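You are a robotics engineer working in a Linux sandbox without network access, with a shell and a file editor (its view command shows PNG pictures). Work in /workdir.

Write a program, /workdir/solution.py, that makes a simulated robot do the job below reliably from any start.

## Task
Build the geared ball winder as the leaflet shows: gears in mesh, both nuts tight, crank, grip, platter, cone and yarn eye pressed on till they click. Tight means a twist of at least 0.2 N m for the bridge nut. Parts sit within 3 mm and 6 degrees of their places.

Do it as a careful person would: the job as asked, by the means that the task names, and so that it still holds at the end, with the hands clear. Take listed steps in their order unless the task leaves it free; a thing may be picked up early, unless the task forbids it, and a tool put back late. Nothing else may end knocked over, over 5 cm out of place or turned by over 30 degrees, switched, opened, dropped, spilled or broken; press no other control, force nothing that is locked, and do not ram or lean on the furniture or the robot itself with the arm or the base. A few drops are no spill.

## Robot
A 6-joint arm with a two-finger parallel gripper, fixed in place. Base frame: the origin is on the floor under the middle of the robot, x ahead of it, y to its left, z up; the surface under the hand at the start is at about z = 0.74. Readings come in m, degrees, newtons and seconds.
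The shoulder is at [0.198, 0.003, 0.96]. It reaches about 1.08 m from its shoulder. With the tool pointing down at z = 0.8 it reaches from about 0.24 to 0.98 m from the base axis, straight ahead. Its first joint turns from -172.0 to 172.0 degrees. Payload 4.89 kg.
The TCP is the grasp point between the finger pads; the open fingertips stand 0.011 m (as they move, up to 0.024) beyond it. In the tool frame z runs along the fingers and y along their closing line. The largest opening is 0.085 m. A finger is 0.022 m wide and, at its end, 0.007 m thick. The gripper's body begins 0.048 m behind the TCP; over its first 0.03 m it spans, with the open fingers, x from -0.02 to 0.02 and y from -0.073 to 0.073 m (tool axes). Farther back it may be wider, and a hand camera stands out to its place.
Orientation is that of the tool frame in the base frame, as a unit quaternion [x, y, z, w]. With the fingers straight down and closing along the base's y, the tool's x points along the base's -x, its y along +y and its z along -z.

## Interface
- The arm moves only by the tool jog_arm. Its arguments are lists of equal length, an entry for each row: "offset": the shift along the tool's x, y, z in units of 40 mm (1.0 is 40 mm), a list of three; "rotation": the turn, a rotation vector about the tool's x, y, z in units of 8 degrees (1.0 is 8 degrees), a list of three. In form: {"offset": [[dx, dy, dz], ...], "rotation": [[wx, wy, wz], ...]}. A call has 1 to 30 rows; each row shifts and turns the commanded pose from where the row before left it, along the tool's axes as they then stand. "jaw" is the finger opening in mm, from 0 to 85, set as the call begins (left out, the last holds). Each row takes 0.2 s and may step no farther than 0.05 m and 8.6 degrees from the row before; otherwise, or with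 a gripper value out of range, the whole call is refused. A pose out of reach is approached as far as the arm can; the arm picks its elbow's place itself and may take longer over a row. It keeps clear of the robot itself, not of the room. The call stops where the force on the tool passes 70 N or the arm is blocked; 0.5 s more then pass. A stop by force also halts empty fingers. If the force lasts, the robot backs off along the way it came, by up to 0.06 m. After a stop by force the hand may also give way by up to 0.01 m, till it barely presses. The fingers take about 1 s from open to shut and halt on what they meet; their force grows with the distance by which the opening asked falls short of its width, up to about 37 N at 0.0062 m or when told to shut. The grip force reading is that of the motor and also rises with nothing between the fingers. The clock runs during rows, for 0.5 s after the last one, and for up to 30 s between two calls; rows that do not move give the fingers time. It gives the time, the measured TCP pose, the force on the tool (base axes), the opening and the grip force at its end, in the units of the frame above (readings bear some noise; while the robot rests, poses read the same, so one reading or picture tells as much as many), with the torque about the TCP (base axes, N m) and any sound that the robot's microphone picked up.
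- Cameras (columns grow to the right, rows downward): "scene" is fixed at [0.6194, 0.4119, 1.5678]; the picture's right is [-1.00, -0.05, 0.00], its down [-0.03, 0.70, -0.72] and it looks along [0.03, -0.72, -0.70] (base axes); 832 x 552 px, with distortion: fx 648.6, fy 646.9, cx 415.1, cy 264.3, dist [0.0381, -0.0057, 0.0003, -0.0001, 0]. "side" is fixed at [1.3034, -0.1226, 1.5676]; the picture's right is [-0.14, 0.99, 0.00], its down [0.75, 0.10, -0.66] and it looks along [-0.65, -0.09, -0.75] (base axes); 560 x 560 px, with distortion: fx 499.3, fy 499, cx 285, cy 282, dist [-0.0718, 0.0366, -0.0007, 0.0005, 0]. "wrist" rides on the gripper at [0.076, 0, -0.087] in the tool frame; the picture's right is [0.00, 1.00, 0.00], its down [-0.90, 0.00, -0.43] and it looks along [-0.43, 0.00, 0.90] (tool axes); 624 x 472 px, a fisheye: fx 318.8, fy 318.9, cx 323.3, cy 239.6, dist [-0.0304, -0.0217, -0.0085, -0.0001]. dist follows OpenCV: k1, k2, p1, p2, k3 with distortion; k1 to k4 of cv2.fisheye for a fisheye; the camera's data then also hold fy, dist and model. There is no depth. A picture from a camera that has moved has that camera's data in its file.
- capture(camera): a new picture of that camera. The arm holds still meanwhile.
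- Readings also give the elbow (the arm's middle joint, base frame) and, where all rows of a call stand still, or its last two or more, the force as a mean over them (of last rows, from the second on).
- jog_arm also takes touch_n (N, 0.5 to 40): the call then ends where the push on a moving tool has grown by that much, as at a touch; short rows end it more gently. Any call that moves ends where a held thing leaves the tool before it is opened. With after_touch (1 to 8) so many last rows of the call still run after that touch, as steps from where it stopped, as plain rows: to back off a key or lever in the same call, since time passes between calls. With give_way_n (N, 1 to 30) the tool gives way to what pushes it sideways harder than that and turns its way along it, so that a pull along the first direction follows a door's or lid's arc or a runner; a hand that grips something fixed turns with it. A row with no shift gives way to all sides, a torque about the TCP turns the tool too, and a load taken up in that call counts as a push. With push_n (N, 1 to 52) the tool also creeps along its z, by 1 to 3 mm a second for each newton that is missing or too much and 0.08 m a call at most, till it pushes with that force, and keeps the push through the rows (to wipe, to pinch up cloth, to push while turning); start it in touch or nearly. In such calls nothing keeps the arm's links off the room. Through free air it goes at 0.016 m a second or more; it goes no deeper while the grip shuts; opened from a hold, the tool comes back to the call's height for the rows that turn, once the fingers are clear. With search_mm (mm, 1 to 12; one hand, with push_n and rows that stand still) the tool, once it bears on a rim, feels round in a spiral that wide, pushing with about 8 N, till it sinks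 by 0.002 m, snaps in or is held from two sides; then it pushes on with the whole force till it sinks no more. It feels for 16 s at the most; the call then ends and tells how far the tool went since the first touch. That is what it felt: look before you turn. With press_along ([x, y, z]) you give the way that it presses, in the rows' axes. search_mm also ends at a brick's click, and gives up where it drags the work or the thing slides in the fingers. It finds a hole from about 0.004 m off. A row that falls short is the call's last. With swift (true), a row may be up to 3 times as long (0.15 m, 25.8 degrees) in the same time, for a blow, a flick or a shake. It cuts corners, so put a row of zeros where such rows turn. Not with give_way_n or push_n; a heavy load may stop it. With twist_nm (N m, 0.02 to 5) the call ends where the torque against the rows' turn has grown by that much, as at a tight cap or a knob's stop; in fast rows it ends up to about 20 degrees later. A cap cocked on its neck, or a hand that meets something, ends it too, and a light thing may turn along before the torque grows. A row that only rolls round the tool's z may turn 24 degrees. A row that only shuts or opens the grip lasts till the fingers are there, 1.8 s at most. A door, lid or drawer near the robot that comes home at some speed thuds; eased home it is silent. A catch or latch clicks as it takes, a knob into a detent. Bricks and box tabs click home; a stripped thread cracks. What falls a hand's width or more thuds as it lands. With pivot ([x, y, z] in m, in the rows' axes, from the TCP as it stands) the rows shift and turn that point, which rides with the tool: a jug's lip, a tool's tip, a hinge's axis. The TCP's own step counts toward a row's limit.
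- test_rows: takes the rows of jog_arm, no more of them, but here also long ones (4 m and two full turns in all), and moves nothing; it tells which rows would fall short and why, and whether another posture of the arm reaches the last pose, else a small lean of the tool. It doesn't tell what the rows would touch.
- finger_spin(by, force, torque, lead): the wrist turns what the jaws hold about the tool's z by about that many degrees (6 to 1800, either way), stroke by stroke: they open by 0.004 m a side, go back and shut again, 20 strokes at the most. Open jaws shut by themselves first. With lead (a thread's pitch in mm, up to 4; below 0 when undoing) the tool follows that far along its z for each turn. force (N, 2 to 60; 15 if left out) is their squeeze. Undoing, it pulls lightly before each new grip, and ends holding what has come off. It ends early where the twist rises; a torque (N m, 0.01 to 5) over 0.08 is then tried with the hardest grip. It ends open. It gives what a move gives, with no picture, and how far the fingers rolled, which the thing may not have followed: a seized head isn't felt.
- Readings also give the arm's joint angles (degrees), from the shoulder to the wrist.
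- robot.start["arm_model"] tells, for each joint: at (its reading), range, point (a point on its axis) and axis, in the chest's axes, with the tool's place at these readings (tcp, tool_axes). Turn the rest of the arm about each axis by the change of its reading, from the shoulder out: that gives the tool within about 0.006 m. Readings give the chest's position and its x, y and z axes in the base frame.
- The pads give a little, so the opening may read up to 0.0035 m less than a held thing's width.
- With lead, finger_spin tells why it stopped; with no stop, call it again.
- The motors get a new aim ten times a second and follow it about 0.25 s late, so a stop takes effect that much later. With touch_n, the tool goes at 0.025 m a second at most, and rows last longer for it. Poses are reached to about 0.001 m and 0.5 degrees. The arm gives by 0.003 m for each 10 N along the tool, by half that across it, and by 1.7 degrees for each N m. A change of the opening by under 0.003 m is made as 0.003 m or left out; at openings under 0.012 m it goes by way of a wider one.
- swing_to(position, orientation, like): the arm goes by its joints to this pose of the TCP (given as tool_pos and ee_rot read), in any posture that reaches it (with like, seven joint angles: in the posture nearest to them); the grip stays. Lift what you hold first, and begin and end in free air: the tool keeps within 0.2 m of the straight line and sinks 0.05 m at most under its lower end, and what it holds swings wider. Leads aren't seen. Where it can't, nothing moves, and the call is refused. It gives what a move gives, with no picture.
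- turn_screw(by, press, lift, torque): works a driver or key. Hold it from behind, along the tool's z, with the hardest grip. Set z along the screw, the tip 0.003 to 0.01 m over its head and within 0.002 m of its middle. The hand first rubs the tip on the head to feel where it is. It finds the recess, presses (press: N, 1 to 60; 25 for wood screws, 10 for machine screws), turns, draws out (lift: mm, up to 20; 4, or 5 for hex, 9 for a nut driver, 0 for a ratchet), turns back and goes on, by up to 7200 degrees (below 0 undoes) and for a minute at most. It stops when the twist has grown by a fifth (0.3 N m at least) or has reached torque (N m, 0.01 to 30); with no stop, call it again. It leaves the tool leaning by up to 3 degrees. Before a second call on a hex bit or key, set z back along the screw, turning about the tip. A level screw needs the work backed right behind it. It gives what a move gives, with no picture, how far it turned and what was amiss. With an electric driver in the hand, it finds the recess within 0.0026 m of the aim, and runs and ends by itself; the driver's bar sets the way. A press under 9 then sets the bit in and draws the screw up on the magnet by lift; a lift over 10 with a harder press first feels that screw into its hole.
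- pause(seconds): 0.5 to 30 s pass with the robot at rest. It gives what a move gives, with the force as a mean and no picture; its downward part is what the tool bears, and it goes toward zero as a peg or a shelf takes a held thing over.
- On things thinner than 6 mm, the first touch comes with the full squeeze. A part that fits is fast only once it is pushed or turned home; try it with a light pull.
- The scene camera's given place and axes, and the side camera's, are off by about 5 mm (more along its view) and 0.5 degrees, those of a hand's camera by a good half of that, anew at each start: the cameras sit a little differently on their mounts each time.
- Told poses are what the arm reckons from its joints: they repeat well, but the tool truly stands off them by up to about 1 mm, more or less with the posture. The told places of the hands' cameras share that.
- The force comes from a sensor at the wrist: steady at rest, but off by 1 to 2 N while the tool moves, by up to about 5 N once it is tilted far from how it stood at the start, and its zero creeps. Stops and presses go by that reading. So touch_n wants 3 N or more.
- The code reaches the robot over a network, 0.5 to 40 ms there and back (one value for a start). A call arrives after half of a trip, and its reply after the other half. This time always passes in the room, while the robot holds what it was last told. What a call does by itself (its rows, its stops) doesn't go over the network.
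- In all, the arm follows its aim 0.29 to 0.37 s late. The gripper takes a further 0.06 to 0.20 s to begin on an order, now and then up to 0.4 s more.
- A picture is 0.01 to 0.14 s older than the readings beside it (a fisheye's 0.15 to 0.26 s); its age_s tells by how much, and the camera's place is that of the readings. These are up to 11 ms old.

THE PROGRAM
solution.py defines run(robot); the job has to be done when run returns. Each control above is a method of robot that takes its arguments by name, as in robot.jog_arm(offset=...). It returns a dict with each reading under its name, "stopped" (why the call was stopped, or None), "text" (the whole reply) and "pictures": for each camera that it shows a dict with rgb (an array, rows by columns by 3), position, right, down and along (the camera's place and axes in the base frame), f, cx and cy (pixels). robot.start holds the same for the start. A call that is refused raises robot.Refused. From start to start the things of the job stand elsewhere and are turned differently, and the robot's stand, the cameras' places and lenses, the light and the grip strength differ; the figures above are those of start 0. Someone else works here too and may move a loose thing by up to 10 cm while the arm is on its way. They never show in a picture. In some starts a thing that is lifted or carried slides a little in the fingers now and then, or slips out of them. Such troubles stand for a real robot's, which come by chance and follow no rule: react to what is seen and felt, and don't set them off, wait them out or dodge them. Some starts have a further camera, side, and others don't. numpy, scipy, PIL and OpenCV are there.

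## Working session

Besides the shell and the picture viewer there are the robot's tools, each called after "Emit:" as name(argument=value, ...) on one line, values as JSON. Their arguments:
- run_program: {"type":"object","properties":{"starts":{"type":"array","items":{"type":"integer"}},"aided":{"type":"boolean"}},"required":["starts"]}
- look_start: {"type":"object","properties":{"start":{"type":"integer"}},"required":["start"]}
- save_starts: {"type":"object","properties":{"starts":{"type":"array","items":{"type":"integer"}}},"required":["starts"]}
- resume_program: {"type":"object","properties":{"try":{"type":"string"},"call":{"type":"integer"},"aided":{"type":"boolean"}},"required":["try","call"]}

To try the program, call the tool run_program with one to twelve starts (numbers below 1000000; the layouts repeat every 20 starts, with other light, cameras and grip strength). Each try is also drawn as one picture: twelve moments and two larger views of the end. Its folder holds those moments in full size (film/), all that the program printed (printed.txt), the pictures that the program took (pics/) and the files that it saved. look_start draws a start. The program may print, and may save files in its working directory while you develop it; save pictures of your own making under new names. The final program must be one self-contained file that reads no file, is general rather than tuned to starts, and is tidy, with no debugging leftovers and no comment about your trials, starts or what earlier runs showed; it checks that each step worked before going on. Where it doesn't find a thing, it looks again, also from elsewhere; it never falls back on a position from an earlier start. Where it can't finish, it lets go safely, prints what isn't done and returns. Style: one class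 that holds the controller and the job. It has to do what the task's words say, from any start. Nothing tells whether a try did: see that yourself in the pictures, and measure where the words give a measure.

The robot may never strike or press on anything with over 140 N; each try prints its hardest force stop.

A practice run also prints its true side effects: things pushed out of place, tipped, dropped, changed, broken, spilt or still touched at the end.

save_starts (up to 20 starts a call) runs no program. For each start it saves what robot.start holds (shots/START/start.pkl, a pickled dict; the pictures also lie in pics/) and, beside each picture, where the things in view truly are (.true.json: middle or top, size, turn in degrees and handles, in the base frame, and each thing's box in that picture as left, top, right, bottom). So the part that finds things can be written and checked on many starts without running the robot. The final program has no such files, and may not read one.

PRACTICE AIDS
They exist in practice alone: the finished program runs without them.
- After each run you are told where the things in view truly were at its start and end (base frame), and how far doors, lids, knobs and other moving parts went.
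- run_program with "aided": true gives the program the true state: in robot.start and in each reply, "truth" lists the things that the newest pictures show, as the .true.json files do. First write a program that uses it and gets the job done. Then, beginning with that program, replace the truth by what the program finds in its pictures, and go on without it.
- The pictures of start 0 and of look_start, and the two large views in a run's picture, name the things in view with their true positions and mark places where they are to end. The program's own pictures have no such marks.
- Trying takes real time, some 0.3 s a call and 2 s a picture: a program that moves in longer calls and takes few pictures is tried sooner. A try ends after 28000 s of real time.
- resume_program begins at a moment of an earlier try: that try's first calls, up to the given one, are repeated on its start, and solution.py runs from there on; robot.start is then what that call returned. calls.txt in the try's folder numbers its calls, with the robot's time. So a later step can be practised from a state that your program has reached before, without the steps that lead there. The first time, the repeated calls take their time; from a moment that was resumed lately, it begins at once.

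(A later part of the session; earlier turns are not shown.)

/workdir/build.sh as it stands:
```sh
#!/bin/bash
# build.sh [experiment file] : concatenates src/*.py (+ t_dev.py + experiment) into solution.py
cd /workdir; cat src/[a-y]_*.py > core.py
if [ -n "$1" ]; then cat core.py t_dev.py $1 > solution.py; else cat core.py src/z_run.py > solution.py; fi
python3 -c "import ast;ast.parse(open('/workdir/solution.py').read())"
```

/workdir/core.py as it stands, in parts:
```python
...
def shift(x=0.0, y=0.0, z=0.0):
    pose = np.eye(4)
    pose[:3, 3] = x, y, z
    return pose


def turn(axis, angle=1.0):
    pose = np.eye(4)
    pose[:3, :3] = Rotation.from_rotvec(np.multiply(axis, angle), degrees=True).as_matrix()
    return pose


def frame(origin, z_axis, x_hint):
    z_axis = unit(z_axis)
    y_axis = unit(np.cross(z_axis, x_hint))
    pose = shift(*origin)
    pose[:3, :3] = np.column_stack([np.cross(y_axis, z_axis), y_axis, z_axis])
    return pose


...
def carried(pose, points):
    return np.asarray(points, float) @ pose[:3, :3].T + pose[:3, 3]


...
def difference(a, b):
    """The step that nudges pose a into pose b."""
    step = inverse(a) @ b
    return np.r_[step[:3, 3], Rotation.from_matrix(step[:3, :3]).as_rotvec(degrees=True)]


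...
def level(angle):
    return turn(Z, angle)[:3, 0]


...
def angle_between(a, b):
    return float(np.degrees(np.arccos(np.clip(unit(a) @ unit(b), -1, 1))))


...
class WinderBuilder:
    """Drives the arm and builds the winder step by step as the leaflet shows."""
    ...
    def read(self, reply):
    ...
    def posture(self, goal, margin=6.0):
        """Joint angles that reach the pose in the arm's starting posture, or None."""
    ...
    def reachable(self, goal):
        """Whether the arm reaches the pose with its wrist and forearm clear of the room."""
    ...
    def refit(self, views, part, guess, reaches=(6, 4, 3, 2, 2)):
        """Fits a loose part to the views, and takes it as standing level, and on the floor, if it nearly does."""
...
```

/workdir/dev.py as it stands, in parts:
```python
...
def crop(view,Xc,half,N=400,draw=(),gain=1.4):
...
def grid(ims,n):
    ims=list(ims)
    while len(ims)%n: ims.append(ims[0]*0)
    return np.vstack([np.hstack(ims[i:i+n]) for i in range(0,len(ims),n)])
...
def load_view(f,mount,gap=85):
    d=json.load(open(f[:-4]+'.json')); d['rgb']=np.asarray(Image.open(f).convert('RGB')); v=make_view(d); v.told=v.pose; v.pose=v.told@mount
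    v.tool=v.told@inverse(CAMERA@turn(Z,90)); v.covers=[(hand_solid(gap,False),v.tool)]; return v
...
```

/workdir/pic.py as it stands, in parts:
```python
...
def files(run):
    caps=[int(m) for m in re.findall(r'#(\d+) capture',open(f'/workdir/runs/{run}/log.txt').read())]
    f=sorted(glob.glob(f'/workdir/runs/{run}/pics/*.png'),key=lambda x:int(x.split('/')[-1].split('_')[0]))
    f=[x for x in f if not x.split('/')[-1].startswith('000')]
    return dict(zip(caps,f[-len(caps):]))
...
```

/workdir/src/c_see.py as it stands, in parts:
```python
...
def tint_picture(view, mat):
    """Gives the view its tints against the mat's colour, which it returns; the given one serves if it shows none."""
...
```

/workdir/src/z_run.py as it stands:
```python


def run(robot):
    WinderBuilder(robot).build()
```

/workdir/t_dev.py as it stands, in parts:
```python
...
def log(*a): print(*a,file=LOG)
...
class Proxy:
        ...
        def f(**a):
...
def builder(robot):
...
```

View /workdir/v/a.png

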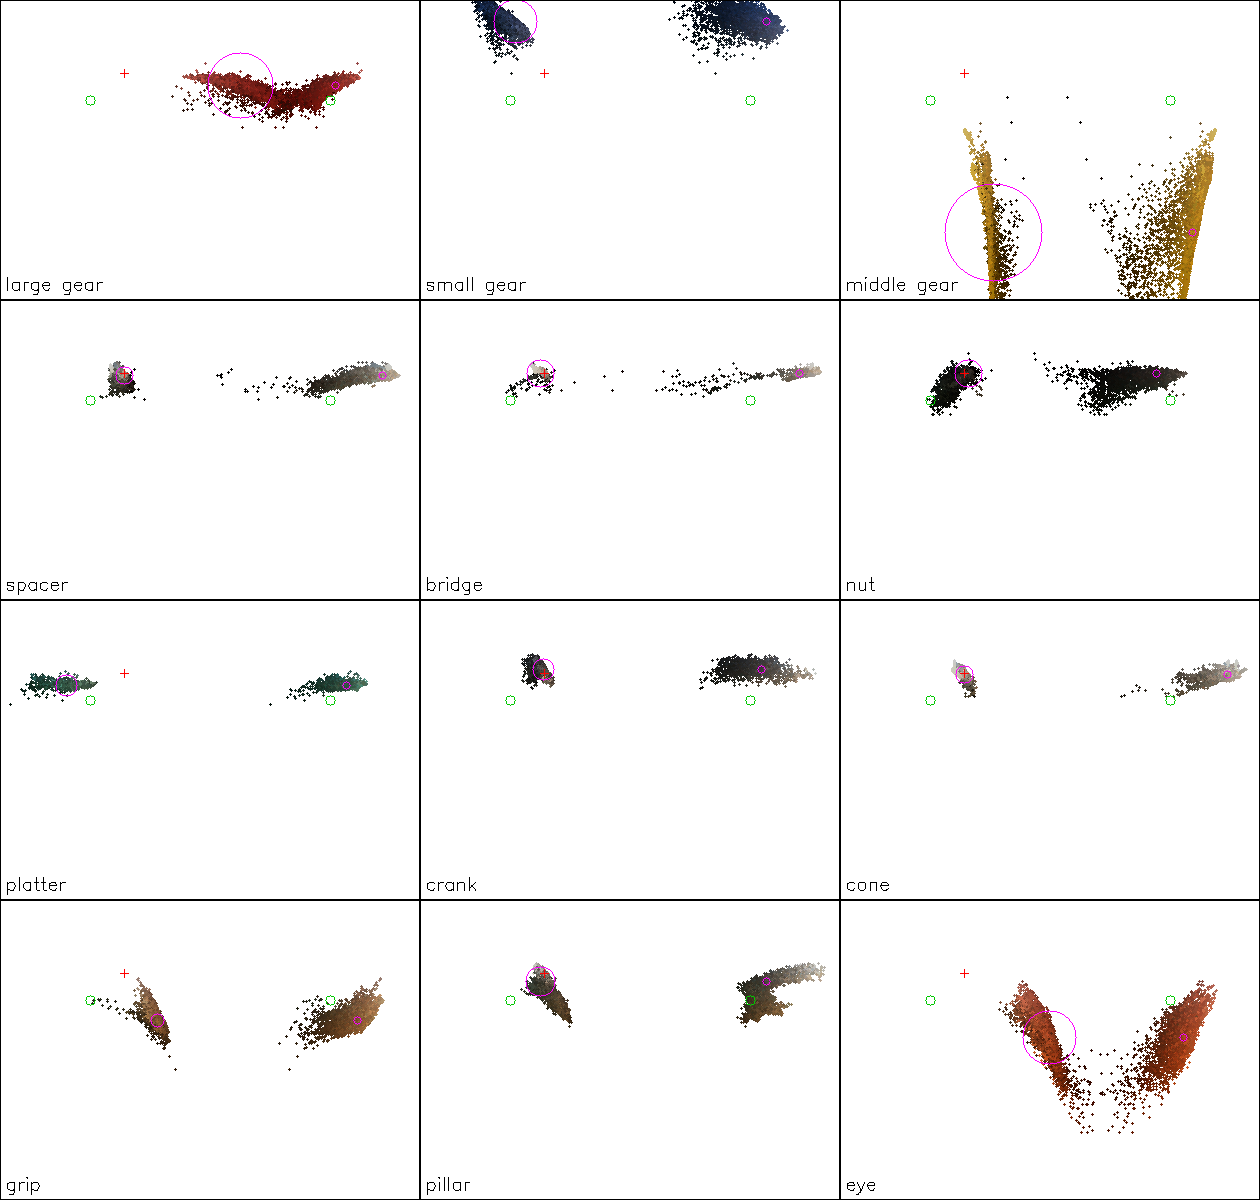

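```bash
cd /workdir; grep -v -e '^> ' -e 'jog_ar1 ' runs/018_start10/log.txt | sed -n '/checkpoint.*crank/,$p' | head -18 | cut -c1-160; echo; grep -v -e '^> ' -e 'jog_ar1 ' runs/018_start0/log.txt | sed -n '/checkpoint.*platter/,/checkpoint.*crank/p' | grep -v -e 'jog_ar[0-9]*  p.*  $' -e "jaw.*  $" | head -30 | cut -c1-160
```

```text
== checkpoint 256 crank
< fit_part 19s  
  #257 t684 jog_ar28 {'jaw': 85} p[463.1 198.8  94.8] F[0.4 0.3 0.6] g84.8   
  #259 capture
  #260 t688 jog_ar13 {'jaw': 85} p[445.9 204.7  94.8] F[ 0.1 -0.4  1.1] g84.8   
  #262 capture
< spot 3s 0.89 [417.26 216.94  -2.22] tilt101.7 yaw-111.6 
< confirm 3s True 0.89 [417.26 216.94  -2.22] tilt101.7 yaw-111.6 TRUE-belief [-1.5 -1.2 -0.4] tilt102 yaw-111 z[0.716, 0.802] 
< locate 8s  
< righting 0s 53 leans 45 57 [ 242.22 -121.99  -21.04] tilt0.0 yaw135.1 
  #263 t694 jog_ar8 {'jaw': 53} p[479.4 168.2  28.3] F[ 1.6 -0.1  1.7] g52.8   
  #265 capture
< close_on RAISED RuntimeError('the cone is not where it was') ['0.38']
  #266 t696 jog_ar2  p[479.2 168.2  28. ] F[ 1.8 -0.   2. ] g52.8   
  #267 t697 jog_ar2  p[479.2 168.   37.4] F[1.4 0.4 1.2] g52.8   
< recover 2s  
  #268 t703 jog_ar28 {'jaw': 85} p[464.4 197.8  94.5] F[0.6 0.4 0.4] g84.8   
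  #270 capture

== checkpoint 243 platter
< fit_part 22s  
< top_grasp 1s None 
< freeing 0s [177.12  -3.75 -20.98] tilt0.0 yaw9.6 
  #246 capture
  #248 t676 jog_ar10 {'touch_n': 7} p[388.3  23.2  11.9] F[1.4 0.5 2.5] g46.0 stopped in row 10: TOUCH's line, as far along as the tool got  
< close_on RAISED RuntimeError('the fingers met something on their way to the crank') ['0.64']
< recover 1s  
  #254 capture
  #257 capture
< spot 1s 0.65 [388.1   21.96 -20.98] tilt0.0 yaw-20.7 
< confirm 1s True 0.65 [388.11  21.96 -20.98] tilt0.0 yaw-20.7 TRUE-belief [-2.   0.7  0.2] tilt0 yaw160 z[0.748, 0.774] 
< locate 5s  
< top_grasp 0s None 
< freeing 1s None 
< recover 1s  
  #262 capture
  #265 capture
< spot 1s 0.63 [387.53  21.85 -20.98] tilt0.0 yaw-20.4 
< confirm 2s True 0.63 [387.53  21.85 -20.98] tilt0.0 yaw-20.4 TRUE-belief [-2.4  0.4  0.2] tilt0 yaw160 z[0.748, 0.774] 
< locate 6s  
< top_grasp 0s None 
< freeing 2s None 
< recover 1s  
  #270 capture
  #273 capture
< spot 3s 0.63 [387.74  21.8  -20.98] tilt0.0 yaw-20.4 
< confirm 3s True 0.63 [387.74  21.8  -20.98] tilt0.0 yaw-20.4 TRUE-belief [-2.2  0.4  0.2] tilt0 yaw160 z[0.748, 0.774] 
< locate 7s  
< top_grasp 1s None 
```

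```bash
cd /workdir; cat > ov.py <<'EOF'
"""ov.py run ck part x y z tilt? : overlay helper"""
exec(open('/workdir/dev.py').read())
def ck(run,n=None):
    fs=sorted(glob.glob(f'/workdir/runs/{run}/ck_*.pkl'),key=lambda f:int(f.split('ck_')[1][:-4])); f=fs[-1] if n is None else [f for f in fs if int(f.split('ck_')[1][:-4])<=n][-1]
    st=pickle.load(open(f,'rb')); b=WinderBuilder(Record(start=pickle.load(open('/workdir/shots/0/start.pkl','rb'))))
    for p,d in zip(b.parts,st.pop('parts')): vars(p).update(d)
    st.pop('held'); vars(b).update(st); return b
def cap(run,n,b,gap=85):
    v=load_view(pic.files(run)[n],b.mount,gap); tint_picture(v,b.mat_colour); return v
EOF
python3 - <<'EOF'
exec(open('/workdir/ov.py').read())
b=ck('018_start10'); p=b.named['cone']; ims=[]
V=[cap('018_start10',n,b,g) for n,g in((259,85),(262,85),(265,53))]
pose=b.refit(V[:2],p,p.pose); c=carried(pose,p.body.middle)
ims+=[crop(v,c,70,400,[(p.body,pose)]) for v in V]
b=ck('018_start0',250); p=b.named['crank']
V=[cap('018_start0',n,b,g) for n,g in((246,46),(254,85),(257,85))]
pose=b.refit(V[1:],p,p.pose); c=carried(pose,p.body.middle)
ims+=[crop(v,c,60,400,[(p.body,pose),(b.room[2],b.board)]) for v in V]
cv2.imwrite('v/a.png',grid(ims,3))
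EOF
```

```text
(no output)
```

View /workdir/v/a.png

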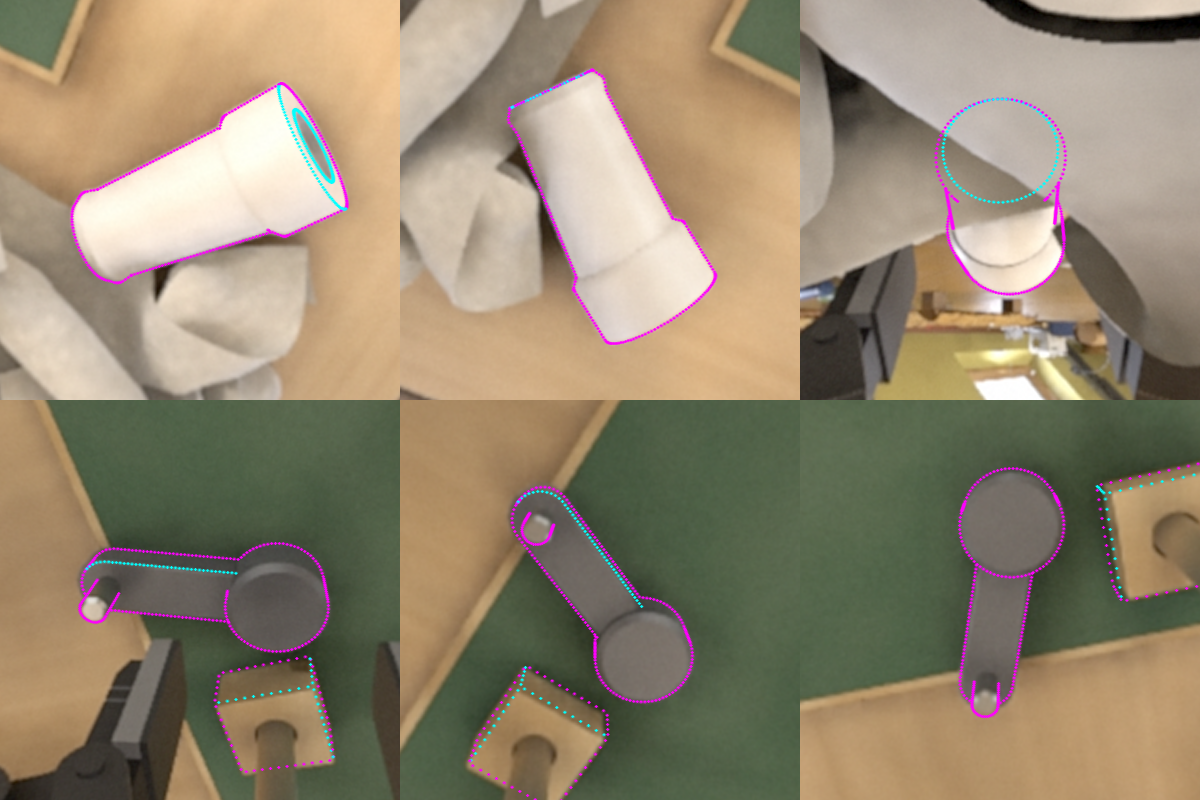

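```bash
cd /workdir; cat > x5.py <<'EOF'
def run(robot):
    b,resumed=builder(robot)
    b.base=b.board=shift(537,-318,768.8)@turn(Z,-135)
    rng=np.random.default_rng(0); t=time.time(); out=[]
    for k in range(400):
        p=carried(b.base,(rng.uniform(-420,520),rng.uniform(-215,130),rng.uniform(0,80)))
        goal=frame(p,-Z,level(rng.uniform(0,360)))@turn(Y,rng.choice([0,30,45,60])*rng.choice([-1,1]))
        j=b.posture(goal)
        if j is None: continue
        route=b.route(goal,1000)
        if not route: continue
        rows=route[::-1][::len(route)//12+1][::-1]
        steps=np.array([difference(a,c) for a,c in zip([b.aim]+rows,rows)])
        try: r=robot.test_rows(offset=(steps[:,:3]/40).tolist(),rotation=(steps[:,3:]/8).tolist())
        except robot.Refused as e: log('REFUSED',e); continue
        if len(out)<1: log(r)
        out.append((goal,j,r['text'],len(rows),b.reachable(goal)))
        log(len(rows),goal[:3,3].round(),round(angle_between(goal[:3,2],-Z)),j.round(),b.reachable(goal),{k:v for k,v in r.items() if k not in('text',)})
    log(time.time()-t); pickle.dump(out,open('probe.pkl','wb'))
EOF
./build.sh x5.py
```

```text
(no output)
```

Emit:
run_program(starts=[3])

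```text
start 3: the program ran to its end; ended at 51 s after 344 calls; force stops 0; side effects: none; picture: runs/019_start3/film.png
truly, at the start (base frame, m): large gear middle [0.618, -0.021, 0.766], turned 58.0 degrees; middle gear middle [0.64, -0.138, 0.754], turned -135.0 degrees; small gear middle [0.728, -0.2, 0.766], turned 38.0 degrees; gear bridge middle [0.817, -0.074, 0.76], turned -135.0 degrees; bridge spacer middle [0.519, -0.197, 0.755], turned -73.0 degrees; bridge spacer middle [0.498, -0.122, 0.755], turned -72.0 degrees; guide pillar middle [0.301, -0.647, 0.792], turned -135.0 degrees; bridge nut middle [0.411, -0.278, 0.756], turned -153.0 degrees; bridge nut middle [0.465, -0.18, 0.756], turned -49.0 degrees; winder crank middle [0.211, -0.487, 0.761], turned 105.0 degrees; crank grip middle [0.172, -0.552, 0.76], turned -87.0 degrees; cone platter middle [0.343, -0.465, 0.758], turned -57.0 degrees; winding cone middle [0.425, -0.751, 0.761], turned -103.0 degrees; yarn eye middle [0.295, -0.398, 0.756], turned 141.0 degrees; ball winder base middle [0.537, -0.318, 0.777], turned -135.0 degrees; ball winder kit board middle [0.506, -0.286, 0.753], turned -135.0 degrees
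truly, at the end (base frame, m): large gear middle [0.618, -0.021, 0.766], turned 58.0 degrees; middle gear middle [0.64, -0.138, 0.754], turned -135.0 degrees; small gear middle [0.728, -0.2, 0.766], turned 38.0 degrees; gear bridge middle [0.817, -0.074, 0.76], turned -135.0 degrees; bridge spacer middle [0.519, -0.197, 0.755], turned -73.0 degrees; bridge spacer middle [0.498, -0.122, 0.755], turned -72.0 degrees; guide pillar middle [0.301, -0.647, 0.792], turned -135.0 degrees; bridge nut middle [0.411, -0.278, 0.756], turned -153.0 degrees; bridge nut middle [0.465, -0.18, 0.756], turned -49.0 degrees; winder crank middle [0.211, -0.487, 0.761], turned 105.0 degrees; crank grip middle [0.172, -0.552, 0.76], turned -87.0 degrees; cone platter middle [0.343, -0.465, 0.758], turned -57.0 degrees; winding cone middle [0.425, -0.751, 0.761], turned -103.0 degrees; yarn eye middle [0.295, -0.398, 0.756], turned 141.0 degrees; ball winder base middle [0.537, -0.318, 0.777], turned -135.0 degrees; ball winder kit board middle [0.506, -0.286, 0.753], turned -135.0 degrees
```

```bash
cd /workdir; head -2 runs/019_start3/log.txt | cut -c1-600; tail -1 runs/019_start3/log.txt; grep -c REFUSED runs/019_start3/log.txt; grep -i -e short -e meet runs/019_start3/log.txt | grep -c True;  grep -i -e short -e meet runs/019_start3/log.txt | grep True | head -8| cut -c1-420
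```

```text
{'stopped': None, 'text': 'every row is in reach', 'every row is in reach': '', 'pictures': {}}
10 [ 324. -358.  772.] 0 [-71.  19.   0. 133. 152.  90. 103.] True {'stopped': None, 'every row is in reach': '', 'pictures': {}}
86.7280662059784
0
18
12 [ 140. -412.  837.] 60 [-122.   22.   -0.  122.   94.   51.   27.] True {'stopped': None, 'would fall short': "row 9, 10, 11, 12 (row 9: the arm would meet the robot's body; short by 0.034 m and 17.0 degrees; no clear posture reaches the last pose from here; it does with the tool turned by [3.0, -15.0, 0.0] degrees about the base axes)", 'pictures': {}}
9 [ 670. -367.  847.] 60 [-25.  49.  -0.  85. 137. 150. -93.] True {'stopped': None, 'would fall short': "row 8, 9 (row 8: the arm would meet the robot's body; short by 0.059 m and 0.0 degrees; no clear posture reaches the last pose from here; it does with the tool turned by [-3.0, -7.0, 13.0] degrees about the base axes)", 'pictures': {}}
12 [ 319. -421.  780.] 60 [ -57.   54.    0.  135.  241.  126. -155.] True {'stopped': None, 'would fall short': "row 12 (row 12: the arm would meet the robot's body; short by 0.009 m and 0.0 degrees; no clear posture reaches the last pose from here; it does with the tool turned by [-15.0, 3.0, 0.0] degrees about the base axes)", 'pictures': {}}
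10 [  82. -542.  847.] 30 [-115.   18.    0.  128.  154.   61.  106.] True {'stopped': None, 'would fall short': "row 8, 9, 10 (row 8: the arm would meet the robot's body; short by 0.005 m and 3.0 degrees; no clear posture reaches the last pose from here; it does with the tool turned by [0.0, 14.0, -5.0] degrees about the base axes)", 'pictures': {}}
9 [ 220. -372.  797.] 60 [-116.   23.    0.  136.  115.   44. -143.] True {'stopped': None, 'would fall short': "row 6, 7, 8, 9 (row 6: the arm would meet the robot's body; short by 0.011 m and 3.0 degrees; no clear posture reaches the last pose from here; it does with the tool turned by [-4.0, 30.0, 0.0] degrees about the base axes)", 'pictures': {}}
10 [ 168. -597.  831.] 45 [-109.   32.   -0.  105.  119.   48. -116.] True {'stopped': None, 'would fall short': "row 8, 9, 10 (row 8: the arm would meet the robot's body; short by 0.054 m and 0.0 degrees; another posture of the arm reaches the last pose)", 'pictures': {}}
11 [ 483. -505.  782.] 60 [-44.  52.   0.  98. 163. 149.  75.] True {'stopped': None, 'would fall short': "row 8, 9, 10, 11 (row 8: the arm would meet the robot's body; short by 0.003 m and 5.0 degrees; another posture of the arm reaches the last pose)", 'pictures': {}}
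11 [ 109. -478.  770.] 45 [-115.   45.   -0.  149.  232.   63.  -31.] True {'stopped': None, 'would fall short': "row 7, 8, 9, 10, 11 (row 7: the arm would meet the robot's body; short by 0.043 m and 9.0 degrees; no clear posture reaches the last pose from here; it does with the tool turned by [8.0, 10.0, -7.0] degrees about the base axes)", 'pictures': {}}
```

```bash
cd /workdir; python3 - <<'EOF'
import numpy as np,glob
np.set_printoptions(precision=2,suppress=True,linewidth=170)
P={k:[] for k in ('tiny','small','big')}
for n in 0,8,11:
    a=np.loadtxt(f'runs/018_start{n}/aim.txt')
    still=[i for i in range(len(a)) if a[i,2]==0 and a[i,12]<3]
    for i,j in zip(still,still[1:]):
        if a[j,1]<a[i,1] or a[i,1]<2 or j==i+1: continue
        d=a[i+1:j,2].sum(); corr=a[i:j,9:12].sum(0)
        P['tiny' if d<4 else 'small' if d<70 else 'big'].append(np.r_[a[i,6:9]-corr,a[j,6:9]])
for k,v in P.items():
    v=np.array(v); v=v[abs(v).max(1)<3]; print(k,len(v),'std',v[:,3:].std(0),'gain',np.array([np.polyfit(v[:,c],v[:,c+3],1)[0] for c in range(3)]),'resid',np.array([(v[:,c+3]-0.6*v[:,c]).std() for c in range(3)]))
EOF
```

```text
tiny 3 std [0.25 0.04 0.36] gain [0.31 0.27 0.7 ] resid [0.25 0.05 0.19]
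small 195 std [0.31 0.29 0.57] gain [0.34 0.44 0.61] resid [0.3  0.27 0.45]
big 106 std [0.39 0.34 0.59] gain [0.28 0.23 0.75] resid [0.39 0.35 0.47]
```

```bash
cd /workdir && ls && wc -l src/*.py
```

```text
__pycache__
build.sh
core.py
d1.py
d2.py
d3.py
d4.py
d5.py
d6.py
d7.py
det.pkl
dev.py
ev.sh
h1.py
lg.sh
lib.py
m1.py
m2.py
m3.py
mount15.pkl
mount15b.pkl
ov.py
pic.py
pics
resume.txt
runs
shots
solution.py
src
src_bak1
start0
t_dev.py
t_survey.py
v
x1.py
x2.py
x3.py
x4.py
x5.py
  295 src/a_geom.py
   97 src/b_kit.py
  159 src/c_see.py
  273 src/d_arm.py
  118 src/e_find.py
   98 src/f_grasp.py
  147 src/g_place.py
   82 src/h_turn.py
   99 src/i_job.py
    4 src/z_run.py
 1372 total
```

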